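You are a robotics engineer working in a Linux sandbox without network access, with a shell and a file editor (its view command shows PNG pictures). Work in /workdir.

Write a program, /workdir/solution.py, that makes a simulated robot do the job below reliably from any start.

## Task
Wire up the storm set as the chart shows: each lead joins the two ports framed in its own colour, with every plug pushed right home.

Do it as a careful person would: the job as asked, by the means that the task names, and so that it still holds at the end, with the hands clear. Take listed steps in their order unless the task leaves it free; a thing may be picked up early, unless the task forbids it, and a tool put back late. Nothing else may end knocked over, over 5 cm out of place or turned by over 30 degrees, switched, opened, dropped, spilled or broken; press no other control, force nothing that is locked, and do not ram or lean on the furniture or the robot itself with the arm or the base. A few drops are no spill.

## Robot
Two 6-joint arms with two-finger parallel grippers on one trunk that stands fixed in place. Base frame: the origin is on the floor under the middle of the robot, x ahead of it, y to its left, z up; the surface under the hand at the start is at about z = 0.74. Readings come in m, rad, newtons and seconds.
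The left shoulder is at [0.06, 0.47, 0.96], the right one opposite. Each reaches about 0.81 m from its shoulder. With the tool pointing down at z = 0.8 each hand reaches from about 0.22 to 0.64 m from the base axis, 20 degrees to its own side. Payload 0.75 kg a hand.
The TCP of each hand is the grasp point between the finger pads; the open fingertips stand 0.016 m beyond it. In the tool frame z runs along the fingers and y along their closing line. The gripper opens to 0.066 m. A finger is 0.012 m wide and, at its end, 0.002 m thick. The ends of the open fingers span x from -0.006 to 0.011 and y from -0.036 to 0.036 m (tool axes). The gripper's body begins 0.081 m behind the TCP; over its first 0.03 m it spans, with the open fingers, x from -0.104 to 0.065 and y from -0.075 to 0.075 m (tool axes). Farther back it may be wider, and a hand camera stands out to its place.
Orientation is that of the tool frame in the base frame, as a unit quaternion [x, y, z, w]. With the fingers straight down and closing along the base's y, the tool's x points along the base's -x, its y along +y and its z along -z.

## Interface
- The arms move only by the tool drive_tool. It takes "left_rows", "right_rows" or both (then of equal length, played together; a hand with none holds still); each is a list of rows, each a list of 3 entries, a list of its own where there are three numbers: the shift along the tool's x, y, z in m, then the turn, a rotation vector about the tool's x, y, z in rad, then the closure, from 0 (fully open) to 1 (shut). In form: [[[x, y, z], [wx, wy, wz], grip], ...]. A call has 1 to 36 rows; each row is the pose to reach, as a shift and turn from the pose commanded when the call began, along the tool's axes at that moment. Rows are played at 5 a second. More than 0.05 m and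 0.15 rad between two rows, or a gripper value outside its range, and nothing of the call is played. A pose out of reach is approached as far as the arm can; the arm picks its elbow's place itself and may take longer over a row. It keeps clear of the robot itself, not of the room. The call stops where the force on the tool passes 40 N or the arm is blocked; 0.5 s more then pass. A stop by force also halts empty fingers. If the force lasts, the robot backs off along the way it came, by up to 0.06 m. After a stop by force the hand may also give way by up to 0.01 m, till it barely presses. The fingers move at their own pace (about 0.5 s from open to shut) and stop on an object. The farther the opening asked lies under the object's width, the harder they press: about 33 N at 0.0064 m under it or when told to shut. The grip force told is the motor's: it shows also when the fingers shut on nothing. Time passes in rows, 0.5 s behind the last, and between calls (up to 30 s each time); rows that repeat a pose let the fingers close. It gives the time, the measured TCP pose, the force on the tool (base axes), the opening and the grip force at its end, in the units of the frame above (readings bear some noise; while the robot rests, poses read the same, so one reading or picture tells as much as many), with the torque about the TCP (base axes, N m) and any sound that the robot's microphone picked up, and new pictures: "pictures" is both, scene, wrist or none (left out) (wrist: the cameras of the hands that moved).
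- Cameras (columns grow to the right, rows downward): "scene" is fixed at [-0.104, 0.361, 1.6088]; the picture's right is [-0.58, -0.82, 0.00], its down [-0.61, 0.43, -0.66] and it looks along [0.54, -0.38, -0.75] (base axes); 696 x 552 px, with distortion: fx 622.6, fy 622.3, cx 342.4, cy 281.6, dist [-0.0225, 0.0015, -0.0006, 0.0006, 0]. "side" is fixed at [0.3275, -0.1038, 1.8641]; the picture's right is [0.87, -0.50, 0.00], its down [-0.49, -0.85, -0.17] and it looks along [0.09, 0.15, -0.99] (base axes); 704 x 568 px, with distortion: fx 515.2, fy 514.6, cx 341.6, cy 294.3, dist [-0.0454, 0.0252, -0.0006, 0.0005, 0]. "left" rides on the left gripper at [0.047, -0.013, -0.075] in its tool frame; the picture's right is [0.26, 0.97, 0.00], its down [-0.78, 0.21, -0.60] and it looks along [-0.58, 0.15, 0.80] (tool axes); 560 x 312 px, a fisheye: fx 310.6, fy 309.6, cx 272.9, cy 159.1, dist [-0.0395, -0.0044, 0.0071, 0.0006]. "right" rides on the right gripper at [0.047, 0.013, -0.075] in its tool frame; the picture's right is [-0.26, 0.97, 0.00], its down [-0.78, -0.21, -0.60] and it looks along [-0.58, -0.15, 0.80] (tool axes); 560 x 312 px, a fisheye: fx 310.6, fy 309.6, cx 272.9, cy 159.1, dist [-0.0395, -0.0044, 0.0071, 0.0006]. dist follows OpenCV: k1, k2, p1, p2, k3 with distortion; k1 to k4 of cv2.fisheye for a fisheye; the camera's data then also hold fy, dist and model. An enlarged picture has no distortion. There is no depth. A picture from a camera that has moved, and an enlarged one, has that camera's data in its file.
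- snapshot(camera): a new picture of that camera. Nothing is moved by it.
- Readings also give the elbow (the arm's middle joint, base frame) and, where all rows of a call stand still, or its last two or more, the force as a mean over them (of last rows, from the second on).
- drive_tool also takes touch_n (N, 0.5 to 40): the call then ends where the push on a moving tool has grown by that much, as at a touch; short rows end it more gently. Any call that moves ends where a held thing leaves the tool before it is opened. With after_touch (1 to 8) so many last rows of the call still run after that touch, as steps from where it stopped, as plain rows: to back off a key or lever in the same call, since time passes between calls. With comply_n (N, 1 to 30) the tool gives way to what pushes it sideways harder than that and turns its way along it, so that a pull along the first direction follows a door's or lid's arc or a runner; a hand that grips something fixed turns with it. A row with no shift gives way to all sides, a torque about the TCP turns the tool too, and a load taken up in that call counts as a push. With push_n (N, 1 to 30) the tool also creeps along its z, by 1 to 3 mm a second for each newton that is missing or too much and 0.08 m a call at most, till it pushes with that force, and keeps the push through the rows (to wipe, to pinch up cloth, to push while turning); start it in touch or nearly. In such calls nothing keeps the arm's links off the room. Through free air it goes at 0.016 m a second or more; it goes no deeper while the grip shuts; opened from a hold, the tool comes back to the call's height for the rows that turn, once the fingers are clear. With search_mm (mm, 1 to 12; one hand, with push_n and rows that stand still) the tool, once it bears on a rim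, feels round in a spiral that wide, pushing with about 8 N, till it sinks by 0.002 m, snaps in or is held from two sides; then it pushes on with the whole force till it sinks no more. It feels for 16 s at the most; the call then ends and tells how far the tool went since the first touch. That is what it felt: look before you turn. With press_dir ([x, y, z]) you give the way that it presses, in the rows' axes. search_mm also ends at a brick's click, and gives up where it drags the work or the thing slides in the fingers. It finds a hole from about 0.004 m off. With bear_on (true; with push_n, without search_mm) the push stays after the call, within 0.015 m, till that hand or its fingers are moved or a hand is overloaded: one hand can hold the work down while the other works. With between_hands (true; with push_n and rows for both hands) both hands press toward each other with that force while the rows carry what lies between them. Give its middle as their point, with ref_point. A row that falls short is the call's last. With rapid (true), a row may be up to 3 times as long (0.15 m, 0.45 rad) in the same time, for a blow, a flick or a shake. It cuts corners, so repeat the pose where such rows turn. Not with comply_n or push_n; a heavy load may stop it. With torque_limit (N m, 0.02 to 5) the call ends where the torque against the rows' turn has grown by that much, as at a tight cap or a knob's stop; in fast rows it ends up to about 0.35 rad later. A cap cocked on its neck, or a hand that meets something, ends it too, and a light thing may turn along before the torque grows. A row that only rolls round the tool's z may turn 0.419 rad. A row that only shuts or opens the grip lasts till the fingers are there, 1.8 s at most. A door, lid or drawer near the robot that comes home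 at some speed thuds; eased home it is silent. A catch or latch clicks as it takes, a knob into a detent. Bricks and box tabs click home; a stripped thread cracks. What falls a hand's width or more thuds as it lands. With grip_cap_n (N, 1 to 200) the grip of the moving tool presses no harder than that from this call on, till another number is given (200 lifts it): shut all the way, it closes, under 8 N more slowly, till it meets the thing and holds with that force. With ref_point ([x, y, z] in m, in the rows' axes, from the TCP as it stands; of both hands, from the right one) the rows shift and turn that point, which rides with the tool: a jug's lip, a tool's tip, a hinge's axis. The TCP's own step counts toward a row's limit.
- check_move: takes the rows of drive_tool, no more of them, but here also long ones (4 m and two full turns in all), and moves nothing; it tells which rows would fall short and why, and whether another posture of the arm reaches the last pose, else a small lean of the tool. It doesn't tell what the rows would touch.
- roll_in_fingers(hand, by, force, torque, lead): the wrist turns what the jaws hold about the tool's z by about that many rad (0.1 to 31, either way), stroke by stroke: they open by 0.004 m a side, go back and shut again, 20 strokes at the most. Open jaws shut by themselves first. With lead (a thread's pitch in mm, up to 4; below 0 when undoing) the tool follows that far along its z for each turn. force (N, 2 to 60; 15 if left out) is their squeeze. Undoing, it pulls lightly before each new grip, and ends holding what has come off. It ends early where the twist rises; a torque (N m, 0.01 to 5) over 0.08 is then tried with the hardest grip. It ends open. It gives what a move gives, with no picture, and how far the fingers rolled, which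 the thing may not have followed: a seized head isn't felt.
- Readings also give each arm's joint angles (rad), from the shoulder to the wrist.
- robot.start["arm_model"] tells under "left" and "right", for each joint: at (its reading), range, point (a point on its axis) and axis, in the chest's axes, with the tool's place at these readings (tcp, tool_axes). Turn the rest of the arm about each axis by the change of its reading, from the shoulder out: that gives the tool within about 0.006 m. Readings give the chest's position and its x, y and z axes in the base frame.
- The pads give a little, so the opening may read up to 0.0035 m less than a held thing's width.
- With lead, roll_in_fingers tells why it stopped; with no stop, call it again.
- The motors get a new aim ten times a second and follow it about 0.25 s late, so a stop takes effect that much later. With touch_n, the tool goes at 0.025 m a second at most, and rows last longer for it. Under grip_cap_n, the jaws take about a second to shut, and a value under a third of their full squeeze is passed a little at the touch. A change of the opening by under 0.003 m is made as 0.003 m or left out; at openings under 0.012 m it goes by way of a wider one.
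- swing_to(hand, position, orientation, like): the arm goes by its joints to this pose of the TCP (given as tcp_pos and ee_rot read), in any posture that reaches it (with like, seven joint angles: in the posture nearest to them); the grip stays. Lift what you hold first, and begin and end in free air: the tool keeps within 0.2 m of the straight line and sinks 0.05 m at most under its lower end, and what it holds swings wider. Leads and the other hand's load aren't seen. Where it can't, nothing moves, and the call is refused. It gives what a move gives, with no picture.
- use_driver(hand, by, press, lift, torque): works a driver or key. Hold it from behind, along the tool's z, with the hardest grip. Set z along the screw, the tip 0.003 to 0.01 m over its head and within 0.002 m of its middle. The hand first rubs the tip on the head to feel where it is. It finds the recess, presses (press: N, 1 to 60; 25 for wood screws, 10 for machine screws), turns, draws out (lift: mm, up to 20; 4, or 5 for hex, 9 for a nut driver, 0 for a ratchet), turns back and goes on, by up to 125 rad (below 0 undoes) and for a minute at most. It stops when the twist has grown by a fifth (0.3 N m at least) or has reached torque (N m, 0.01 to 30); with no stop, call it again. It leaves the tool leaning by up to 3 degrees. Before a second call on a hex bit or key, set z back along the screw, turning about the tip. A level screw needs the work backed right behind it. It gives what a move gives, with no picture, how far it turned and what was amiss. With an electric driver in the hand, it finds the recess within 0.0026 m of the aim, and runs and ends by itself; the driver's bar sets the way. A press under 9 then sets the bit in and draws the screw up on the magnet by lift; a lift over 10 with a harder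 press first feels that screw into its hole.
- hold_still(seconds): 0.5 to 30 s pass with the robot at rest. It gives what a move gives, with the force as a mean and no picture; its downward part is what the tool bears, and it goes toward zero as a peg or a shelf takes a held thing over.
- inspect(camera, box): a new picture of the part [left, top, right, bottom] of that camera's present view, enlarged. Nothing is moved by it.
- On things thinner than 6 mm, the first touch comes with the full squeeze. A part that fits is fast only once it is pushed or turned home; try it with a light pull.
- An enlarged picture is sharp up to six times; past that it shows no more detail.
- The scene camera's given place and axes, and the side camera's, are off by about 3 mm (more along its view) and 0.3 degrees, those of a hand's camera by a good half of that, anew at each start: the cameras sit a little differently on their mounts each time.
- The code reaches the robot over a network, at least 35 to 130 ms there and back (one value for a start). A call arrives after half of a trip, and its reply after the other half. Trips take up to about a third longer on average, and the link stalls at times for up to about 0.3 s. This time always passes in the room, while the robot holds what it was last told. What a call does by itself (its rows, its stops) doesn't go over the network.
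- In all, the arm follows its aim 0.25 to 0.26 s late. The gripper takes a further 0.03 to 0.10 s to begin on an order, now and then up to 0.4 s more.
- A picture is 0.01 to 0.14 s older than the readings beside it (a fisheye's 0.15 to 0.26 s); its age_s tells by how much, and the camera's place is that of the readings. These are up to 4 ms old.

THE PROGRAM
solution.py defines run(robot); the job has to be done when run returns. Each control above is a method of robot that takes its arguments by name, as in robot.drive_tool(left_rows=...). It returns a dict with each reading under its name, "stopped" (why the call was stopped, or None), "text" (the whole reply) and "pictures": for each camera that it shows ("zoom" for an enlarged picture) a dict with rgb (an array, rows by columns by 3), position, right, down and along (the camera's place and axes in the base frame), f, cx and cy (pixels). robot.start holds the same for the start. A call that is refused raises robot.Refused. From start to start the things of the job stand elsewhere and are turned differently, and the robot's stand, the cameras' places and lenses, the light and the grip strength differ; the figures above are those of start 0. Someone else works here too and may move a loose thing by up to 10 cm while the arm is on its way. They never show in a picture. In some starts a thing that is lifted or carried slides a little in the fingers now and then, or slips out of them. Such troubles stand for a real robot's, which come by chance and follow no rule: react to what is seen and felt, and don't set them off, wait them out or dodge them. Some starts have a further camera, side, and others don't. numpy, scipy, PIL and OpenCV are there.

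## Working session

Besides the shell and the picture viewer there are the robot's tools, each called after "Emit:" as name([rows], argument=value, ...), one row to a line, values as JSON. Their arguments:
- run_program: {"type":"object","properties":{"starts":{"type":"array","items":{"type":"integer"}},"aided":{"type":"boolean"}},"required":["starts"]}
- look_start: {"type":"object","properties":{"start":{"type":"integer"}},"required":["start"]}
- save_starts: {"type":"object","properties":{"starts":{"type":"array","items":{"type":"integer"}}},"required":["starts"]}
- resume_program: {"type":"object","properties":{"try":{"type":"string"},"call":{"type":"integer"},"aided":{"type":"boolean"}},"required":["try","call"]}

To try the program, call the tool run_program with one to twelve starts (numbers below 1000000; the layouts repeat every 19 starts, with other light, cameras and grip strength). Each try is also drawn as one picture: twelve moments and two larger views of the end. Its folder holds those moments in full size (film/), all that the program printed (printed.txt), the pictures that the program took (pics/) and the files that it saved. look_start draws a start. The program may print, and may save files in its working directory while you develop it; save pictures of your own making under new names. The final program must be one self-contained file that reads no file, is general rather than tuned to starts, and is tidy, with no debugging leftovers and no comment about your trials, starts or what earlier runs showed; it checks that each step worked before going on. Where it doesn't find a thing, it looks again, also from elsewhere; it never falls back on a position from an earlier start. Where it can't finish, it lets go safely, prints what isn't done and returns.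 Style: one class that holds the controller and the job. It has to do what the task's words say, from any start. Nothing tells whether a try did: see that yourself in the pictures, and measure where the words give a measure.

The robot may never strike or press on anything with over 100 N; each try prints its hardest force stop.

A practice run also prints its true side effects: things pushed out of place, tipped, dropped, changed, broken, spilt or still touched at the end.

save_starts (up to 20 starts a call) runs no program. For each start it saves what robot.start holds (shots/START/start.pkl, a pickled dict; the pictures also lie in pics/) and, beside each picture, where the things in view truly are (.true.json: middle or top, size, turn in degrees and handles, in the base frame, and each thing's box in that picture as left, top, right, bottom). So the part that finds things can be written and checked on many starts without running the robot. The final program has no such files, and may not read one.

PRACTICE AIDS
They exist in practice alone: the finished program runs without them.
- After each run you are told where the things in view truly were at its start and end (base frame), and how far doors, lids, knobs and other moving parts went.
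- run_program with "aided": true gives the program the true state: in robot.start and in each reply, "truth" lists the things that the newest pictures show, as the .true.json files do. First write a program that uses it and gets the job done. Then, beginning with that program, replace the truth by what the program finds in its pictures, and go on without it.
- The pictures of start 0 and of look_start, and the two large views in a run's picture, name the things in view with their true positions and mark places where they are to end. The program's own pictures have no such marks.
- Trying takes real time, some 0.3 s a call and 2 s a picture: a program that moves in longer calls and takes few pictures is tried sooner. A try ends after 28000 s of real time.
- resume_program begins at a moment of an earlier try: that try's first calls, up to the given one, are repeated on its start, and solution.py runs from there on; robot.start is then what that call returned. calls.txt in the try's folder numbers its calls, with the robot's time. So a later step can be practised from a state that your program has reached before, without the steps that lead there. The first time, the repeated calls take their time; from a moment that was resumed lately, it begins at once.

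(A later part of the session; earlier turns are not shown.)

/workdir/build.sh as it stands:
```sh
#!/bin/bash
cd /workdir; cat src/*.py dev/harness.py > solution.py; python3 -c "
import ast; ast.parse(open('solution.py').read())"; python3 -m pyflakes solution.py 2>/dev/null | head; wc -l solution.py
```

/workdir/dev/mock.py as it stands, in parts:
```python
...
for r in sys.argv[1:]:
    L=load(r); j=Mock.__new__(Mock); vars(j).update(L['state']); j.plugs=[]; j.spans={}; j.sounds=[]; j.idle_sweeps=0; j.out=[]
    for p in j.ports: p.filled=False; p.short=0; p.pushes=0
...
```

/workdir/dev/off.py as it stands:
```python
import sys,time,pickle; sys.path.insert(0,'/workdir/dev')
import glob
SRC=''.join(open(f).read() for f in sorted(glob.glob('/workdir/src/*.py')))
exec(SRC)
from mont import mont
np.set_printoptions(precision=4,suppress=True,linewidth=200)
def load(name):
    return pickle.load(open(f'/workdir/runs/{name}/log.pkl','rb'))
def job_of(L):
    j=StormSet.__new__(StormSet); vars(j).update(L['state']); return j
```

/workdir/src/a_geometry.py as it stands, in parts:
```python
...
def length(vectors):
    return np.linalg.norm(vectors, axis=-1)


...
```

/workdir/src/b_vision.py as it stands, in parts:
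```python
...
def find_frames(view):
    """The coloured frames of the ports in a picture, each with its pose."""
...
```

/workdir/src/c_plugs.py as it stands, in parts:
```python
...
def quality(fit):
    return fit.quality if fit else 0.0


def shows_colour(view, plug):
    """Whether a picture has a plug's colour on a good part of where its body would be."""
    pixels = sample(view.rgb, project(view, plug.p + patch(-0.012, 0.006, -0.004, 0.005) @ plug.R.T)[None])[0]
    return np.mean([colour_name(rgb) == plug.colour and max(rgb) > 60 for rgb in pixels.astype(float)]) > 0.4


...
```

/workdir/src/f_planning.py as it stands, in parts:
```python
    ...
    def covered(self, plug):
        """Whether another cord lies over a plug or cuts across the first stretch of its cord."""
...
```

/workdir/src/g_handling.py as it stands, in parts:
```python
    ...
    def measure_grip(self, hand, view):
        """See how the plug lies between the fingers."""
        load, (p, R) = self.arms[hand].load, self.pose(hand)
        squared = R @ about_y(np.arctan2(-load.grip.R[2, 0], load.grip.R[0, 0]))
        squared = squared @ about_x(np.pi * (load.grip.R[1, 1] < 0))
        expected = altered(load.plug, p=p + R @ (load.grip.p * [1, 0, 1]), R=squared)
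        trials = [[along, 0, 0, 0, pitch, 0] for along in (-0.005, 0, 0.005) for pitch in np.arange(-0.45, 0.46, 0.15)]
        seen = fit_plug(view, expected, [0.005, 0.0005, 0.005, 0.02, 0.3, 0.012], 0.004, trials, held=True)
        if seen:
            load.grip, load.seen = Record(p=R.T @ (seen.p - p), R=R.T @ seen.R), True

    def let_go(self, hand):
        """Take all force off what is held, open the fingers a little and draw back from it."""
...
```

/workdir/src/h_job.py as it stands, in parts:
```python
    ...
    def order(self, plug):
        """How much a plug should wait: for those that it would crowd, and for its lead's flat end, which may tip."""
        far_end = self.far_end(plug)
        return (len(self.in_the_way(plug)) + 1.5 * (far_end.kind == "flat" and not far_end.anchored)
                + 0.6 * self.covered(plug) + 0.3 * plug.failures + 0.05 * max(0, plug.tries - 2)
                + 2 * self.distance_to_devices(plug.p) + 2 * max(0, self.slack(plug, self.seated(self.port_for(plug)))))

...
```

```bash
cd /workdir; python3 - <<'EOF'
def sub(path, old, new, count=1):
    s=open(path).read(); assert old in s,(path,old[:60]); open(path,'w').write(s.replace(old,new,count))
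sub('/workdir/src/g_handling.py','''        if seen:
            port.short = (home.p - seen.p) @ home.R[:, 0]
        elif not shows_colour(view, home) or any(length(frame.p - port.p) < 0.01 for frame in find_frames(view)):
''','''        bare_frame = any(length(frame.p - port.p) < 0.01 for frame in find_frames(view))
        if quality(seen) > 0.45 and not bare_frame:
            port.short = (home.p - seen.p) @ home.R[:, 0]
        elif bare_frame or not shows_colour(view, home):
''')
sub('/workdir/src/h_job.py','''+ 0.6 * self.covered(plug) + 0.3 * plug.failures + 0.05 * max(0, plug.tries - 2)''','''+ 0.6 * self.covered(plug) + 0.3 * plug.failures + (0.05 * plug.tries - 0.55) * (plug.tries > 0)''')
sub('/workdir/dev/mock.py',"j.plugs=[];","vars(j).pop('clutter',0); j.plugs=[];")
EOF
(python3 dev/mock.py  011_start3 011_start4 011_start6 011_start9 010_start2 010_start7 > v/o1.txt 2>&1 &  python3 dev/mock.py 011_start10 011_start11 011_start12 011_start13 011_start14 011_start17  > v/o2.txt 2>&1; wait); cat v/o1.txt v/o2.txt | grep -v "All plugs" | cut -c1-500
```

```text
start3 cpu 8 t341 stand 0.024  yr93(l t42 r-8)IN yr42(l t0 r30)->d103 yr103(l t42 r0)IN wf39(r t15 r-24)->d90 wf90(l t42 r0)IN bf117(l t0 r0)->d103 bf103(l t42 r0)IN wr52(r t-15 r24)->d89 wr89(r t42 r0)IN br106(r t42 r0)IN gf189(r t42 r0)IN gr67(r t48 r0)IN rr211(l t42 r-8)IN rr180(l t42 r8)IN
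start4 cpu 12 t400 stand 0.030  yr18(l t30 r-36)->d86 yr86(l t42 r0)IN bf/wf44(l t30 r-18)->d113 wf28(r t0 r-30)->d127 wf127(r t42 r0)IN gf161(r t42 r8)IN bf113(l t42 r0)IN wr29(r t-15 r36)->d92 wr92(r t42 r0)IN br137(r t42 r-8)IN gr170(r t42 r-8)IN yr/rr113(l t0 r0)->d148 rr166(l t42 r-8)IN rr/yr161(l t0 r6)->d183 yr148(l t42 r0)IN rr183(l t42 r8)IN
Not done: a red plug is not home; a blue plug is not home
start6 cpu 13 t433 stand 0.029  wf83(l t-15 r0)->d162 wf162(l t42 r-8)IN yr57(l t0 r0)->d160 yr160(l t42 r0)IN bf121(l t-15 r0)->d162 gf191(r t42 r8)IN bf162(l t42 r0)IN wr44(r t42 r22)IN gr191(r t42 r-8)IN yr/rr33(l t0 r30)->d185 rr109(l t42 r0)IN yr185(l t42 r-8)IN
start9 cpu 7 t305 stand 0.033  wf39(r t15 r-24)->d162 wf162(l t42 r0)IN rr55(l t42 r15)IN yr77(l t42 r-8)IN bf104(r t42 r8)IN gf161(r t42 r0)IN wr62(r t42 r15)IN br105(r t42 r0)IN gr125(r t42 r0)IN rr/yr118(l t0 r0)->d178 yr125(l t42 r0)IN rr178(l t42 r0)IN
010_start2 ports 9
010_start7 ports 9
start10 cpu 8 t352 stand 0.034  wf51(r t15 r-18)->d102 wf102(r t42 r0)IN bf140(r t42 r0)IN gf180(r t42 r8)IN rr/yr32(l t-15 r-30)->d142 yr33(l t-15 r-6)->d95 yr95(l t42 r0)IN yr/rr45(l t0 r24)->d153 rr142(l t42 r0)IN yr153(l t42 r0)IN rr127(l t42 r0)IN wr77(r t42 r8)IN br89(r t42 r0)IN gr122(r t42 r-8)IN
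start11 cpu 11 t433 stand 0.012  wf26(l t-15 r-30)->d150 wf150(l t42 r0)IN bf21(r t-15 r-36)->d163 bf163(r t42 r0)IN rr45(l t0 r24)->d89 rr89(l t42 r0)IN gf116(r t42 r8)IN wr54(r t-15 r24)->d91 wr91(r t42 r0)IN br26(r t-15 r36)->d91 br91(r t42 r0)IN gr143(r t42 r-8)IN rr/yr82(l t15 r-6)->d173 yr35(l t-15 r-18)->d136 yr136(l t42 r0)IN yr/rr133(l t0 r0)->d197 rr173(l t42 r8)IN yr197(l t42 r0)IN
start12 cpu 5 t311 stand 0.030  yr128(l t42 r8)IN yr51(l t15 r18)->d125 yr125(l t42 r0)IN wf74(r t42 r-15)IN bf127(r t42 r0)IN wr43(r t-15 r24)->d93 wr93(r t42 r0)IN br84(r t42 r0)IN rr161(l t42 r-8)IN rr113(l t42 r0)IN gf209(r t42 r15)IN gr211(r t42 r-15)IN
start13 cpu 6 t352 stand 0.018  yr58(l t42 r-8)IN bf/wf59(r t0 r-18)->d102 wf26(r t0 r-36)->d102 wf102(r t42 r0)IN bf102(r t42 r8)IN wr26(r t-15 r36)->d113 wr113(r t42 r-8)IN br70(r t42 r8)IN gf195(r t42 r0)IN gr151(r t42 r-8)IN yr/rr129(l t0 r0)->d199 rr140(l t42 r8)IN yr199(l t42 r0)IN rr197(l t42 r-8)IN
start14 cpu 12 t362 stand 0.034  wf38(l t0 r-30)->d114 wf114(l t42 r-8)IN yr77(l t15 r-6 lift)->d148 yr148(l t42 r0)IN rr93(l t42 r0)IN bf143(r t0 r0)->d150 bf150(l t42 r0)IN wr48(r t-15 r24)->d127 wr127(r t42 r0)IN br75(r t42 r0)IN gf197(r t42 r0)IN gr133(r t42 r0)IN yr/rr111(l t0 r0)->d209 rr80(l t42 r-8)IN yr209(l t42 r0)IN
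start17 cpu 8 t343 stand 0.035  yr100(l t42 r0)IN yr74(l t42 r8)IN rr150(l t42 r8)IN bf/wf58(l t15 r-18)->d150 wf26(l t0 r-36)->d89 wf89(l t42 r0)IN bf150(l t42 r0)IN gf214(r t42 r8)IN rr181(l t42 r0)IN wr56CDRAG[-85.  31.] wr81(r t42 r0)IN br39(r t-15 r30)->d103 br103(r t42 r0)IN gr163(r t42 r0)IN
```

```bash
cd /workdir; ./build.sh; cat > dev/sum.py <<'EOF'
import sys,glob,re
for d in sorted(glob.glob('/workdir/runs/%s_start*'%sys.argv[1]),key=lambda d:int(d.split('start')[1])):
    out=[]
    for l in open(d+'/notes.txt'):
        c,_,t=l.strip().partition(' '); t=t.strip(); w=t.split()
        if not w: continue
        if w[0]=='HANDLE': out.append(' '+w[1]+('/'+w[3] if w[2]=='for' else '')+('C' if 'COVERED' in w else '')+('c' if 'CORD' in w else ''))
        elif w[0]=='lay': out.append('>')
        elif w[0]=='short':
            v=w[2].strip('[]')
            if v=='GONE' or abs(float(v))>1.9 or 'None' in w: out.append('{%s %s %s%s}'%(c,w[1],v,' None' if 'None' in w else ''))
            elif out and not out[-1].endswith(('CHECK','}')): out.append('+')
        elif w[0]=='CHECK': out.append(' CHECK')
        elif w[0]=='search': out.append(' S'+''.join(re.findall("'(..)'",t)))
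        elif w[0]=='lifted' and len(w)>2: out.append('(%s %s)'%(c,' '.join(w[1:])))
        elif w[0]=='grip' and w[1]=='False': out.append('g')
        elif w[0] in('DRAG','NOSNAP','AGAIN','STOP','REACH'): out.append('[%s %s]'%(c,w[0]))
        elif w[0]=='HEARD': out.append('[%s %s]'%(c,w[1]))
        elif w[0]=='SETBACK': out.append('[%s %s]'%(c,t[8:].split("['")[0].strip()[:48]))
        elif w[0]=='real': out.append(' | real %s time %s'%(w[1],w[-1]))
    print(d.split('start')[1]+':',''.join(out))
EOF
```

```text
1631 solution.py
```

Emit:
run_program(starts=[0,1,2,3,4,5,6,7,10,11,13,17], aided=true)

```text
start 0: the program ran to its end; ended at 566 s after 435 calls; force stops 0; side effects: none; picture: runs/013_start0/film.png
truly, at the start (base frame, m): yellow lead middle [0.476, 0.256, 0.743]; yellow round plug middle [0.474, 0.404, 0.747], turned 1.0 degrees; yellow round plug middle [0.478, 0.108, 0.747], turned -179.0 degrees; red lead middle [0.326, 0.181, 0.743]; red round plug middle [0.343, 0.328, 0.747], turned -6.0 degrees; red round plug middle [0.31, 0.033, 0.747], turned 174.0 degrees; white lead middle [0.47, -0.193, 0.744]; white flat plug middle [0.428, -0.022, 0.747], turned 10.0 degrees; white round plug middle [0.497, -0.367, 0.747], turned 180.0 degrees; blue lead middle [0.467, -0.168, 0.743]; blue flat plug middle [0.494, 0.016, 0.747], turned -5.0 degrees; blue round plug middle [0.443, -0.352, 0.747], turned 178.0 degrees; green lead middle [0.356, -0.196, 0.743]; green flat plug middle [0.354, 0.007, 0.747], turned 0.0 degrees; green round plug middle [0.357, -0.399, 0.747], turned -180.0 degrees
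truly, at the end (base frame, m): yellow lead middle [0.433, 0.352, 0.769]; yellow round plug middle [0.511, 0.415, 0.78], turned -90.0 degrees; yellow round plug middle [0.511, 0.302, 0.78], turned -90.0 degrees; red lead middle [0.43, 0.193, 0.769]; red round plug middle [0.51, 0.248, 0.78], turned -90.0 degrees; red round plug middle [0.51, 0.155, 0.78], turned -90.0 degrees; white lead middle [0.432, -0.014, 0.766]; white flat plug middle [0.511, 0.095, 0.78], turned -90.0 degrees; white round plug middle [0.51, -0.11, 0.78], turned -90.0 degrees; blue lead middle [0.438, -0.089, 0.764]; blue flat plug middle [0.51, 0.045, 0.78], turned -89.0 degrees; blue round plug middle [0.51, -0.216, 0.78], turned -89.0 degrees; green lead middle [0.447, -0.165, 0.772]; green flat plug middle [0.51, -0.006, 0.78], turned -88.0 degrees; green round plug middle [0.51, -0.325, 0.78], turned -90.0 degrees
All plugs are home.

start 1: the program ran to its end; ended at 497 s after 366 calls; force stops 0; side effects: none; picture: runs/013_start1/film.png
truly, at the start (base frame, m): yellow lead middle [0.422, 0.192, 0.743]; yellow round plug middle [0.43, 0.34, 0.747], turned -3.0 degrees; yellow round plug middle [0.415, 0.044, 0.747], turned 177.0 degrees; red lead middle [0.296, 0.156, 0.743]; red round plug middle [0.319, 0.303, 0.747], turned -9.0 degrees; red round plug middle [0.272, 0.01, 0.747], turned 171.0 degrees; white lead middle [0.431, -0.242, 0.743]; white flat plug middle [0.433, -0.067, 0.747], turned -1.0 degrees; white round plug middle [0.43, -0.418, 0.747], turned 179.0 degrees; blue lead middle [0.378, -0.193, 0.744]; blue flat plug middle [0.358, -0.01, 0.747], turned 9.0 degrees; blue round plug middle [0.444, -0.353, 0.747], turned -135.0 degrees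; green lead middle [0.355, -0.3, 0.744]; green flat plug middle [0.311, -0.104, 0.747], turned 17.0 degrees; green round plug middle [0.379, -0.501, 0.747], turned -170.0 degrees; wiring chart middle [0.706, -0.059, 0.928], turned -79.0 degrees
truly, at the end (base frame, m): yellow lead middle [0.383, 0.302, 0.77]; yellow round plug middle [0.461, 0.365, 0.78], turned -90.0 degrees; yellow round plug middle [0.461, 0.252, 0.78], turned -90.0 degrees; red lead middle [0.381, 0.143, 0.77]; red round plug middle [0.461, 0.198, 0.78], turned -91.0 degrees; red round plug middle [0.461, 0.105, 0.78], turned -90.0 degrees; white lead middle [0.384, -0.064, 0.758]; white flat plug middle [0.46, 0.045, 0.78], turned -90.0 degrees; white round plug middle [0.461, -0.16, 0.78], turned -90.0 degrees; blue lead middle [0.387, -0.138, 0.765]; blue flat plug middle [0.459, -0.005, 0.78], turned -89.0 degrees; blue round plug middle [0.46, -0.265, 0.78], turned -90.0 degrees; green lead middle [0.399, -0.214, 0.768]; green flat plug middle [0.46, -0.056, 0.78], turned -89.0 degrees; green round plug middle [0.461, -0.375, 0.78], turned -90.0 degrees
All plugs are home.

start 2: the program ran to its end; ended at 834 s after 686 calls; force stops 0; side effects: none; picture: runs/013_start2/film.png
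truly, at the start (base frame, m): yellow lead middle [0.352, 0.19, 0.743]; yellow round plug middle [0.392, 0.333, 0.747], turned -15.0 degrees; yellow round plug middle [0.313, 0.047, 0.747], turned 165.0 degrees; red lead middle [0.482, 0.334, 0.743]; red round plug middle [0.508, 0.479, 0.747], turned -10.0 degrees; red round plug middle [0.456, 0.188, 0.747], turned 170.0 degrees; white lead middle [0.469, -0.181, 0.743]; white flat plug middle [0.468, -0.005, 0.747], turned 0.0 degrees; white round plug middle [0.47, -0.356, 0.747], turned -180.0 degrees; blue lead middle [0.415, -0.273, 0.743]; blue flat plug middle [0.365, -0.093, 0.747], turned 18.0 degrees; blue round plug middle [0.457, -0.456, 0.747], turned -167.0 degrees; green lead middle [0.386, -0.222, 0.744]; green flat plug middle [0.418, -0.026, 0.747], turned -1.0 degrees; green round plug middle [0.353, -0.418, 0.747], turned 176.0 degrees
truly, at the end (base frame, m): yellow lead middle [0.433, 0.303, 0.768]; yellow round plug middle [0.51, 0.365, 0.78], turned -90.0 degrees; yellow round plug middle [0.511, 0.252, 0.78], turned -90.0 degrees; red lead middle [0.431, 0.144, 0.764]; red round plug middle [0.511, 0.198, 0.779], turned -90.0 degrees; red round plug middle [0.51, 0.105, 0.78], turned -90.0 degrees; white lead middle [0.433, -0.063, 0.761]; white flat plug middle [0.51, 0.045, 0.78], turned -90.0 degrees; white round plug middle [0.51, -0.16, 0.78], turned -89.0 degrees; blue lead middle [0.437, -0.138, 0.766]; blue flat plug middle [0.51, -0.006, 0.78], turned -89.0 degrees; blue round plug middle [0.51, -0.265, 0.78], turned -90.0 degrees; green lead middle [0.449, -0.215, 0.772]; green flat plug middle [0.51, -0.056, 0.78], turned -89.0 degrees; green round plug middle [0.511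, -0.375, 0.78], turned -89.0 degrees
Setback: stopped in row 2 (right hand): the arm was blocked; the commanded pose is now the measured one
All plugs are home.

start 3: the program ran to its end; ended at 509 s after 381 calls; force stops 0; side effects: none; picture: runs/013_start3/film.png
truly, at the start (base frame, m): yellow lead middle [0.403, 0.311, 0.743]; yellow round plug middle [0.378, 0.457, 0.747], turned 10.0 degrees; yellow round plug middle [0.428, 0.165, 0.747], turned -170.0 degrees; red lead middle [0.272, 0.296, 0.743]; red round plug middle [0.282, 0.444, 0.747], turned -4.0 degrees; red round plug middle [0.262, 0.148, 0.747], turned 176.0 degrees; white lead middle [0.423, -0.121, 0.743]; white flat plug middle [0.436, 0.054, 0.747], turned -4.0 degrees; white round plug middle [0.411, -0.296, 0.747], turned 176.0 degrees; blue lead middle [0.362, -0.088, 0.743]; blue flat plug middle [0.356, 0.1, 0.747], turned 2.0 degrees; blue round plug middle [0.367, -0.276, 0.747], turned -178.0 degrees; green lead middle [0.339, -0.206, 0.743]; green flat plug middle [0.284, -0.011, 0.747], turned 16.0 degrees; green round plug middle [0.395, -0.401, 0.747], turned -164.0 degrees
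truly, at the end (base frame, m): yellow lead middle [0.383, 0.403, 0.77]; yellow round plug middle [0.461, 0.465, 0.78], turned -90.0 degrees; yellow round plug middle [0.461, 0.352, 0.78], turned -91.0 degrees; red lead middle [0.381, 0.244, 0.768]; red round plug middle [0.461, 0.298, 0.78], turned -90.0 degrees; red round plug middle [0.461, 0.205, 0.78], turned -90.0 degrees; white lead middle [0.382, 0.034, 0.761]; white flat plug middle [0.46, 0.144, 0.78], turned -86.0 degrees; white round plug middle [0.46, -0.06, 0.78], turned -89.0 degrees; blue lead middle [0.387, -0.037, 0.766]; blue flat plug middle [0.46, 0.095, 0.78], turned -89.0 degrees; blue round plug middle [0.461, -0.165, 0.78], turned -90.0 degrees; green lead middle [0.399, -0.114, 0.773]; green flat plug middle [0.46, 0.045, 0.78], turned -90.0 degrees; green round plug middle [0.461, -0.275, 0.78], turned -90.0 degrees
All plugs are home.

start 4: the program ran to its end; ended at 704 s after 520 calls; force stops 0; side effects: none; picture: runs/013_start4/film.png
truly, at the start (base frame, m): yellow lead middle [0.406, 0.27, 0.743]; yellow round plug middle [0.452, 0.41, 0.747], turned -18.0 degrees; yellow round plug middle [0.36, 0.129, 0.747], turned 162.0 degrees; red lead middle [0.3, 0.219, 0.743]; red round plug middle [0.295, 0.367, 0.747], turned 2.0 degrees; red round plug middle [0.305, 0.071, 0.747], turned -178.0 degrees; white lead middle [0.445, -0.275, 0.743]; white flat plug middle [0.444, -0.099, 0.747], turned 0.0 degrees; white round plug middle [0.446, -0.45, 0.747], turned -180.0 degrees; blue lead middle [0.382, -0.095, 0.743]; blue flat plug middle [0.429, 0.087, 0.747], turned -15.0 degrees; blue round plug middle [0.335, -0.278, 0.747], turned 165.0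 degrees; green lead middle [0.306, -0.215, 0.743]; green flat plug middle [0.312, -0.012, 0.747], turned -2.0 degrees; green round plug middle [0.3, -0.418, 0.747], turned 178.0 degrees; wiring chart middle [0.695, 0.045, 0.928], turned -77.0 degrees
truly, at the end (base frame, m): yellow lead middle [0.383, 0.303, 0.775]; yellow round plug middle [0.461, 0.252, 0.78], turned -90.0 degrees; yellow round plug middle [0.461, 0.365, 0.78], turned -90.0 degrees; red lead middle [0.381, 0.143, 0.769]; red round plug middle [0.461, 0.198, 0.78], turned -90.0 degrees; red round plug middle [0.46, 0.105, 0.78], turned -90.0 degrees; white lead middle [0.386, -0.121, 0.754]; white flat plug middle [0.496, -0.098, 0.747], turned -110.0 degrees; white round plug middle [0.461, -0.16, 0.78], turned -89.0 degrees; blue lead middle [0.388, -0.137, 0.763]; blue flat plug middle [0.46, -0.005, 0.78], turned -89.0 degrees; blue round plug middle [0.461, -0.265, 0.78], turned -90.0 degrees; green lead middle [0.4, -0.215, 0.771]; green flat plug middle [0.46, -0.055, 0.78], turned -90.0 degrees; green round plug middle [0.46, -0.375, 0.78], turned -90.0 degrees
Setback: the white plug is not between the fingers
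Setback: the white plug is not between the fingers
Setback: the white cord is not between the fingers
Setback: the white cord is not between the fingers
Setback: the white cord is not between the fingers
Setback: the white cord is not between the fingers
Setback: the white cord is not between the fingers
Setback: stopped in row 17 (right hand): the arm was blocked (hand on something outside); the commanded pose is now the measured one
Setback: the white cord is not between the fingers
Not done: a white plug is not home

start 5: the program ran to its end; ended at 584 s after 438 calls; force stops 1, the hardest at 40 N; side effects: none; picture: runs/013_start5/film.png
truly, at the start (base frame, m): yellow lead middle [0.328, 0.163, 0.743]; yellow round plug middle [0.329, 0.311, 0.747], turned 0.0 degrees; yellow round plug middle [0.327, 0.015, 0.747], turned 180.0 degrees; red lead middle [0.25, 0.117, 0.743]; red round plug middle [0.248, 0.265, 0.747], turned 1.0 degrees; red round plug middle [0.252, -0.032, 0.747], turned -179.0 degrees; white lead middle [0.358, -0.336, 0.743]; white flat plug middle [0.371, -0.161, 0.747], turned -4.0 degrees; white round plug middle [0.345, -0.511, 0.747], turned 176.0 degrees; blue lead middle [0.279, -0.318, 0.743]; blue flat plug middle [0.283, -0.13, 0.747], turned -1.0 degrees; blue round plug middle [0.275, -0.506, 0.747], turned 179.0 degrees; green lead middle [0.224, -0.25, 0.743]; green flat plug middle [0.217, -0.047, 0.747], turned 2.0 degrees; green round plug middle [0.231, -0.453, 0.747], turned -178.0 degrees; wiring chart middle [0.68, -0.05, 0.928], turned -94.0 degrees
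truly, at the end (base frame, m): yellow lead middle [0.336, 0.225, 0.764]; yellow round plug middle [0.411, 0.265, 0.78], turned -90.0 degrees; yellow round plug middle [0.411, 0.152, 0.78], turned -90.0 degrees; red lead middle [0.331, 0.044, 0.769]; red round plug middle [0.411, 0.098, 0.78], turned -91.0 degrees; red round plug middle [0.411, 0.005, 0.78], turned -90.0 degrees; white lead middle [0.333, -0.164, 0.762]; white flat plug middle [0.41, -0.055, 0.78], turned -90.0 degrees; white round plug middle [0.41, -0.26, 0.78], turned -89.0 degrees; blue lead middle [0.337, -0.237, 0.767]; blue flat plug middle [0.41, -0.105, 0.78], turned -90.0 degrees; blue round plug middle [0.411, -0.365, 0.78], turned -90.0 degrees; green lead middle [0.349, -0.314, 0.773]; green flat plug middle [0.41, -0.155, 0.78], turned -90.0 degrees; green round plug middle [0.41, -0.475, 0.78], turned -90.0 degrees
Setback: stopped in row 1 (left hand): the force on the tool passed its limit at 40 N (the readings are from after the stop); the commanded pose is now the measured one
All plugs are home.

start 6: the program ran to its end; ended at 526 s after 413 calls; force stops 0; side effects: none; picture: runs/013_start6/film.png
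truly, at the start (base frame, m): yellow lead middle [0.476, 0.351, 0.743]; yellow round plug middle [0.465, 0.499, 0.747], turned 5.0 degrees; yellow round plug middle [0.488, 0.203, 0.747], turned -176.0 degrees; red lead middle [0.4, 0.306, 0.743]; red round plug middle [0.413, 0.454, 0.747], turned -5.0 degrees; red round plug middle [0.386, 0.159, 0.747], turned 175.0 degrees; white lead middle [0.467, -0.139, 0.743]; white flat plug middle [0.441, 0.035, 0.747], turned 9.0 degrees; white round plug middle [0.493, -0.312, 0.747], turned -171.0 degrees; blue lead middle [0.391, -0.2, 0.743]; blue flat plug middle [0.402, -0.012, 0.747], turned -3.0 degrees; blue round plug middle [0.38, -0.388, 0.747], turned 177.0 degrees; green lead middle [0.319, -0.198, 0.743]; green flat plug middle [0.332, 0.004, 0.747], turned -4.0 degrees; green round plug middle [0.307, -0.401, 0.747], turned 176.0 degrees
truly, at the end (base frame, m): yellow lead middle [0.433, 0.352, 0.77]; yellow round plug middle [0.511, 0.415, 0.78], turned -90.0 degrees; yellow round plug middle [0.511, 0.302, 0.78], turned -90.0 degrees; red lead middle [0.431, 0.194, 0.768]; red round plug middle [0.51, 0.248, 0.78], turned -90.0 degrees; red round plug middle [0.511, 0.155, 0.78], turned -90.0 degrees; white lead middle [0.432, -0.013, 0.765]; white flat plug middle [0.51, 0.095, 0.78], turned -90.0 degrees; white round plug middle [0.511, -0.11, 0.779], turned -90.0 degrees; blue lead middle [0.445, -0.09, 0.76]; blue flat plug middle [0.51, 0.045, 0.78], turned -89.0 degrees; blue round plug middle [0.511, -0.215, 0.78], turned -90.0 degrees; green lead middle [0.449, -0.166, 0.769]; green flat plug middle [0.51, -0.006, 0.78], turned -88.0 degrees; green round plug middle [0.511, -0.325,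 0.78], turned -90.0 degrees
All plugs are home.

start 7: the program ran to its end; ended at 484 s after 361 calls; force stops 0; side effects: none; picture: runs/013_start7/film.png
truly, at the start (base frame, m): yellow lead middle [0.458, 0.34, 0.744]; yellow round plug middle [0.512, 0.475, 0.747], turned -19.0 degrees; yellow round plug middle [0.428, 0.194, 0.747], turned 164.0 degrees; red lead middle [0.341, 0.288, 0.743]; red round plug middle [0.354, 0.436, 0.747], turned -5.0 degrees; red round plug middle [0.328, 0.14, 0.747], turned 175.0 degrees; white lead middle [0.435, -0.102, 0.743]; white flat plug middle [0.427, 0.073, 0.747], turned 3.0 degrees; white round plug middle [0.444, -0.278, 0.747], turned -177.0 degrees; blue lead middle [0.345, -0.206, 0.743]; blue flat plug middle [0.343, -0.018, 0.747], turned 0.0 degrees; blue round plug middle [0.346, -0.395, 0.747], turned -180.0 degrees; green lead middle [0.389, -0.27, 0.743]; green flat plug middle [0.406, -0.068, 0.747], turned -5.0 degrees; green round plug middle [0.372, -0.473, 0.747], turned 175.0 degrees; wiring chart middle [0.727, 0.07, 0.928], turned -102.0 degrees
truly, at the end (base frame, m): yellow lead middle [0.385, 0.321, 0.772]; yellow round plug middle [0.461, 0.365, 0.78], turned -90.0 degrees; yellow round plug middle [0.461, 0.252, 0.78], turned -91.0 degrees; red lead middle [0.381, 0.144, 0.767]; red round plug middle [0.459, 0.198, 0.78], turned -90.0 degrees; red round plug middle [0.461, 0.105, 0.78], turned -90.0 degrees; white lead middle [0.383, -0.063, 0.76]; white flat plug middle [0.46, 0.045, 0.78], turned -89.0 degrees; white round plug middle [0.461, -0.16, 0.78], turned -90.0 degrees; blue lead middle [0.387, -0.138, 0.766]; blue flat plug middle [0.46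, -0.005, 0.78], turned -90.0 degrees; blue round plug middle [0.461, -0.265, 0.78], turned -90.0 degrees; green lead middle [0.398, -0.215, 0.77]; green flat plug middle [0.46, -0.056, 0.78], turned -88.0 degrees; green round plug middle [0.461, -0.375, 0.78], turned -90.0 degrees
All plugs are home.

start 10: the program ran to its end; ended at 486 s after 374 calls; force stops 0; side effects: none; picture: runs/013_start10/film.png
truly, at the start (base frame, m): yellow lead middle [0.424, 0.293, 0.744]; yellow round plug middle [0.438, 0.441, 0.747], turned -2.0 degrees; yellow round plug middle [0.428, 0.145, 0.747], turned 178.0 degrees; red lead middle [0.391, 0.196, 0.743]; red round plug middle [0.439, 0.336, 0.747], turned -19.0 degrees; red round plug middle [0.343, 0.056, 0.747], turned 161.0 degrees; white lead middle [0.403, -0.178, 0.743]; white flat plug middle [0.423, -0.004, 0.747], turned -7.0 degrees; white round plug middle [0.383, -0.353, 0.747], turned 175.0 degrees; blue lead middle [0.365, -0.213, 0.743]; blue flat plug middle [0.333, -0.03, 0.747], turned 17.0 degrees; blue round plug middle [0.372, -0.401, 0.747], turned -177.0 degrees; green lead middle [0.308, -0.289, 0.743]; green flat plug middle [0.292, -0.088, 0.747], turned -1.0 degrees; green round plug middle [0.33, -0.49, 0.747], turned -170.0 degrees; wiring chart middle [0.688, -0.085, 0.928], turned -83.0 degrees
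truly, at the end (base frame, m): yellow lead middle [0.383, 0.303, 0.768]; yellow round plug middle [0.461, 0.365, 0.78], turned -90.0 degrees; yellow round plug middle [0.461, 0.252, 0.78], turned -90.0 degrees; red lead middle [0.381, 0.142, 0.768]; red round plug middle [0.46, 0.198, 0.78], turned -90.0 degrees; red round plug middle [0.461, 0.105, 0.78], turned -90.0 degrees; white lead middle [0.383, -0.064, 0.76]; white flat plug middle [0.46, 0.045, 0.78], turned -90.0 degrees; white round plug middle [0.461, -0.16, 0.78], turned -89.0 degrees; blue lead middle [0.387, -0.138, 0.765]; blue flat plug middle [0.46, -0.006, 0.78], turned -89.0 degrees; blue round plug middle [0.461, -0.265, 0.78], turned -90.0 degrees; green lead middle [0.399, -0.215, 0.772]; green flat plug middle [0.46, -0.056, 0.78], turned -89.0 degrees; green round plug middle [0.461, -0.375, 0.78], turned -90.0 degrees
All plugs are home.

start 11: the program ran to its end; ended at 802 s after 619 calls; force stops 0; side effects: none; picture: runs/013_start11/film.png
truly, at the start (base frame, m): yellow lead middle [0.384, 0.29, 0.743]; yellow round plug middle [0.437, 0.427, 0.747], turned -17.0 degrees; yellow round plug middle [0.34, 0.151, 0.747], turned 169.0 degrees; red lead middle [0.395, 0.34, 0.744]; red round plug middle [0.361, 0.484, 0.747], turned 12.0 degrees; red round plug middle [0.426, 0.195, 0.747], turned -169.0 degrees; white lead middle [0.43, -0.102, 0.743]; white flat plug middle [0.448, 0.074, 0.747], turned -7.0 degrees; white round plug middle [0.42, -0.278, 0.747], turned 177.0 degrees; blue lead middle [0.449, -0.29, 0.743]; blue flat plug middle [0.453, -0.104, 0.747], turned 2.0 degrees; blue round plug middle [0.443, -0.477, 0.747], turned 179.0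 degrees; green lead middle [0.343, -0.213, 0.743]; green flat plug middle [0.356, -0.01, 0.747], turned -4.0 degrees; green round plug middle [0.329, -0.416, 0.747], turned 176.0 degrees
truly, at the end (base frame, m): yellow lead middle [0.383, 0.301, 0.771]; yellow round plug middle [0.461, 0.365, 0.78], turned -90.0 degrees; yellow round plug middle [0.461, 0.252, 0.78], turned -90.0 degrees; red lead middle [0.381, 0.143, 0.767]; red round plug middle [0.461, 0.198, 0.78], turned -90.0 degrees; red round plug middle [0.461, 0.105, 0.78], turned -90.0 degrees; white lead middle [0.383, -0.067, 0.763]; white flat plug middle [0.46, 0.045, 0.78], turned -88.0 degrees; white round plug middle [0.461, -0.16, 0.78], turned -89.0 degrees; blue lead middle [0.387, -0.137, 0.768]; blue flat plug middle [0.46, -0.006, 0.78], turned -89.0 degrees; blue round plug middle [0.461, -0.265, 0.78], turned -90.0 degrees; green lead middle [0.4, -0.213, 0.764]; green flat plug middle [0.46, -0.056, 0.78], turned -89.0 degrees; green round plug middle [0.46, -0.374, 0.78], turned -93.0 degrees
Setback: the blue plug is not between the fingers
Setback: the blue plug is not between the fingers
Setback: the blue cord is not between the fingers
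Setback: the blue cord is not between the fingers
Setback: the blue cord is not between the fingers
Setback: the blue cord is not between the fingers
Setback: the blue cord is not between the fingers
Setback: the blue cord is not between the fingers
All plugs are home.

start 13: the program ran to its end; ended at 481 s after 367 calls; force stops 0; side effects: none; picture: runs/013_start13/film.png
truly, at the start (base frame, m): yellow lead middle [0.379, 0.212, 0.743]; yellow round plug middle [0.414, 0.356, 0.747], turned -14.0 degrees; yellow round plug middle [0.344, 0.068, 0.747], turned 166.0 degrees; red lead middle [0.305, 0.107, 0.743]; red round plug middle [0.333, 0.252, 0.747], turned -11.0 degrees; red round plug middle [0.276, -0.039, 0.747], turned 169.0 degrees; white lead middle [0.446, -0.319, 0.743]; white flat plug middle [0.448, -0.144, 0.747], turned -1.0 degrees; white round plug middle [0.444, -0.495, 0.747], turned 179.0 degrees; blue lead middle [0.409, -0.192, 0.743]; blue flat plug middle [0.414, -0.004, 0.747], turned -2.0 degrees; blue round plug middle [0.403, -0.38, 0.747], turned 178.0 degrees; green lead middle [0.29, -0.32, 0.743]; green flat plug middle [0.277, -0.117, 0.747], turned 3.0 degrees; green round plug middle [0.302, -0.523, 0.747], turned -177.0 degrees
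truly, at the end (base frame, m): yellow lead middle [0.383, 0.253, 0.767]; yellow round plug middle [0.461, 0.315, 0.78], turned -90.0 degrees; yellow round plug middle [0.46, 0.202, 0.78], turned -91.0 degrees; red lead middle [0.381, 0.093, 0.769]; red round plug middle [0.46, 0.148, 0.78], turned -90.0 degrees; red round plug middle [0.461, 0.055, 0.78], turned -91.0 degrees; white lead middle [0.383, -0.114, 0.761]; white flat plug middle [0.46, -0.005, 0.78], turned -90.0 degrees; white round plug middle [0.461, -0.21, 0.78], turned -90.0 degrees; blue lead middle [0.387, -0.187, 0.767]; blue flat plug middle [0.46, -0.055, 0.78], turned -90.0 degrees; blue round plug middle [0.46, -0.315, 0.78], turned -90.0 degrees; green lead middle [0.399, -0.265, 0.773]; green flat plug middle [0.46, -0.106, 0.78], turned -89.0 degrees; green round plug middle [0.46, -0.425, 0.78], turned -90.0 degrees
All plugs are home.

start 17: the program ran to its end; ended at 1161 s after 832 calls; force stops 0; side effects: none; picture: runs/013_start17/film.png
truly, at the start (base frame, m): yellow lead middle [0.416, 0.139, 0.743]; yellow round plug middle [0.421, 0.287, 0.747], turned -2.0 degrees; yellow round plug middle [0.412, -0.01, 0.747], turned 178.0 degrees; red lead middle [0.356, 0.326, 0.743]; red round plug middle [0.371, 0.473, 0.747], turned -6.0 degrees; red round plug middle [0.341, 0.178, 0.747], turned 174.0 degrees; white lead middle [0.492, -0.085, 0.744]; white flat plug middle [0.497, 0.09, 0.747], turned 2.0 degrees; white round plug middle [0.47, -0.26, 0.748], turned 169.0 degrees; blue lead middle [0.486, -0.158, 0.744]; blue flat plug middle [0.465, 0.028, 0.747], turned 10.0 degrees; blue round plug middle [0.492, -0.345, 0.747], turned 180.0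 degrees; green lead middle [0.335, -0.149, 0.743]; green flat plug middle [0.31, 0.053, 0.747], turned 7.0 degrees; green round plug middle [0.36, -0.35, 0.747], turned -173.0 degrees
truly, at the end (base frame, m): yellow lead middle [0.433, 0.353, 0.77]; yellow round plug middle [0.511, 0.415, 0.78], turned -90.0 degrees; yellow round plug middle [0.51, 0.302, 0.78], turned -90.0 degrees; red lead middle [0.431, 0.192, 0.768]; red round plug middle [0.51, 0.248, 0.78], turned -89.0 degrees; red round plug middle [0.51, 0.155, 0.78], turned -89.0 degrees; white lead middle [0.477, -0.017, 0.767]; white flat plug middle [0.51, 0.095, 0.78], turned -90.0 degrees; white round plug middle [0.511, -0.11, 0.78], turned -91.0 degrees; blue lead middle [0.374, -0.129, 0.749]; blue flat plug middle [0.322, 0.01, 0.747], turned -44.0 degrees; blue round plug middle [0.51, -0.214, 0.78], turned -94.0 degrees; green lead middle [0.441, -0.167, 0.763]; green flat plug middle [0.508, -0.009, 0.779], turned -78.0 degrees; green round plug middle [0.51, -0.324, 0.78], turned -93.0 degrees
Setback: the white plug is not between the fingers
Setback: the white plug is not between the fingers
Setback: the white cord is not between the fingers
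Setback: the white cord is not between the fingers
Setback: the white plug is not between the fingers
Setback: the white plug is not between the fingers
Setback: stopped in row 1 (left hand): the held thing left the tool; the commanded pose is now the measured one
Setback: stopped in row 4 (left hand): the held thing left the tool; the commanded pose is now the measured one
Setback: the white plug is not between the fingers
Setback: a cord was caught with the white plug
Not done: a blue plug is not home
```

```bash
cd /workdir; python3 dev/sum.py 013
```

```text
0:  yr> yr+ yr+ rr+ rr+ wf/bfg> bf> bf> wfc> bf> bf+ wf> wf[289 NOSNAP]+ gf> gf+ wr+ br+ gr+ CHECK | real 1767 time 566
1:  yr> yr+ rr+ wf(117 [18.3] ASKEW)g> wf+ bf[164 NOSNAP]+ gf+ wrCc[204 DRAG] wr+ br+ gr+ yrC[287 DRAG] yr+ rr+ CHECK | real 1448 time 497
2:  wfg> wf+ rr> rr+ gfc> gf> gf[167 NOSNAP][176 NOSNAP][185 NOSNAP][194 NOSNAP][203 NOSNAP][212 NOSNAP]> gf[224 DRAG] gf> gf[269 NOSNAP][278 NOSNAP][287 NOSNAP][296 NOSNAP][310 STOP][310 stopped in row 2 (right hand): the arm was block][311 pop]> CHECK bf> bf+ wr[383 NOSNAP][392 NOSNAP][403 NOSNAP][415 NOSNAP]{433 wr 0.0 None} br+ rr+ yr+ yr+ gf[531 DRAG] gf[559 NOSNAP][568 NOSNAP][577 NOSNAP]{592 gf 0.0 None} gr[613 NOSNAP][625 NOSNAP][637 NOSNAP][649 NOSNAP]{665 gr 0.0 None} CHECK | real 2426 time 834
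3:  yr+ wf> wf[107 NOSNAP]{111 wf 3.0}[111 AGAIN]+ bf> bf+ gf> gf+ wr+ br+ gr+ yr+ rr> rr+ rr+ CHECK | real 1513 time 509
4:  yrg> yr> yr+ Syr rr+ yr+ bf/wf> wf[186 the white plug is not between the fingers] wf[198 the white plug is not between the fingers] wf[203 DRAG][210 the white cord is not between the fingers] gf+ bf+ br+ wf[287 DRAG][294 the white cord is not between the fingers] rr+ wf[322 DRAG][329 the white cord is not between the fingers] wf[334 DRAG][341 the white cord is not between the fingers] wr/gr> gr+ wf[384 DRAG][391 the white cord is not between the fingers] wr+ Swf Swf[443 DRAG][444 STOP][444 stopped in row 17 (right hand): the arm was bloc] Swf[458 DRAG][463 the white cord is not between the fingers] Swf Swf Swf CHECK | real 1953 time 704
5:  wf> wf+ yr+ bf> bf+ wr+ br+ rr+ Syr gf> gf+ gr+ yr/rrCc[305 DRAG] rr/yr> yr> rr+ yr[378 STOP][378 stopped in row 1 (left hand): the force on the t] yr[385 DRAG] yr+ CHECK | real 1799 time 584
6:  wf> wf[72 NOSNAP]+ yr> yr+ bfc> bfc> bf+ gf[196 NOSNAP][205 NOSNAP]{220 gf 0.0 None} br+ gr+ wr+ yr/rr> rr+ rr/yr> yr+ rr+ CHECK | real 1562 time 526
7:  gf+ wfg> wf+ yr> yr+ bf+ rr+ wr+ brc> br+ gr+ rr+ yr> yr+ CHECK | real 1444 time 484
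10:  wf> wf[87 NOSNAP]+ bf+ gf[142 NOSNAP]+ rr/yrc> yr+ yr/rr> rr+ yr+ rr+ wr+ br+ gr+ CHECK | real 1441 time 486
11:  wf> wf+ bf[105 the blue plug is not between the fingers] bf[117 the blue plug is not between the fingers] rr> rr+ bf[162 DRAG][169 the blue cord is not between the fingers] gf+ wr+ gr+ bf[246 DRAG][253 the blue cord is not between the fingers] bf[258 DRAG][265 the blue cord is not between the fingers] rr/yr> yr> yr+ yr+ rr+ bf[369 DRAG][376 the blue cord is not between the fingers] bf[381 DRAG][388 the blue cord is not between the fingers] bf[393 DRAG][400 the blue cord is not between the fingers] br> br> brc> br+ Sbf Sbf[497 DRAG][503 pop] CHECK{513 wr GONE None} Sbfwr wr+ bfCc[562 DRAG] bf+ CHECK{608 bf 0.0 None} | real 2317 time 802
13:  yr+ Syr bf/wf> wf> wf+ bf+ wr+ br+ gf+ gr+ yr/rr> rr+ Syr yr{324 yr 2.1} rr+ CHECK{364 yr 2.1} | real 1457 time 481
17:  yr+ Syr yr+ rr> rr+ bf/wfg> wf[167 the white plug is not between the fingers] wf[179 the white plug is not between the fingers] bf+ gf+ rr+ wfC[254 DRAG][261 the white cord is not between the fingers] wfC[266 DRAG][273 the white cord is not between the fingers] wr/brg> br+ wr/gr> gr+ wfCc[360 pop][363 the white plug is not between the fingers] CHECK{374 bf GONE None} Sbf wr{422 wr 6.3}[422 AGAIN][433 NOSNAP]{437 wr 5.3}[437 AGAIN][447 NOSNAP]+ Swfbf wfc[472 the white plug is not between the fingers][473 STOP] Sbf wfc[500 STOP][500 stopped in row 4 (left hand): the held thing lef] Sbf Swfbf Swfbf[546 DRAG] Swfbf bfC[574 DRAG] bfC> bfC[602 DRAG] bfCc[614 DRAG] bfC[626 DRAG] bfC> bfC[652 DRAG] bfC[664 DRAG] wf[686 a cord was caught with the white plug] Sbf bf> bf> bf> bf> wf[756 DRAG] wfc> wf[798 NOSNAP]+ CHECK{821 gf -0.4 None} | real 3259 time 1161
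```

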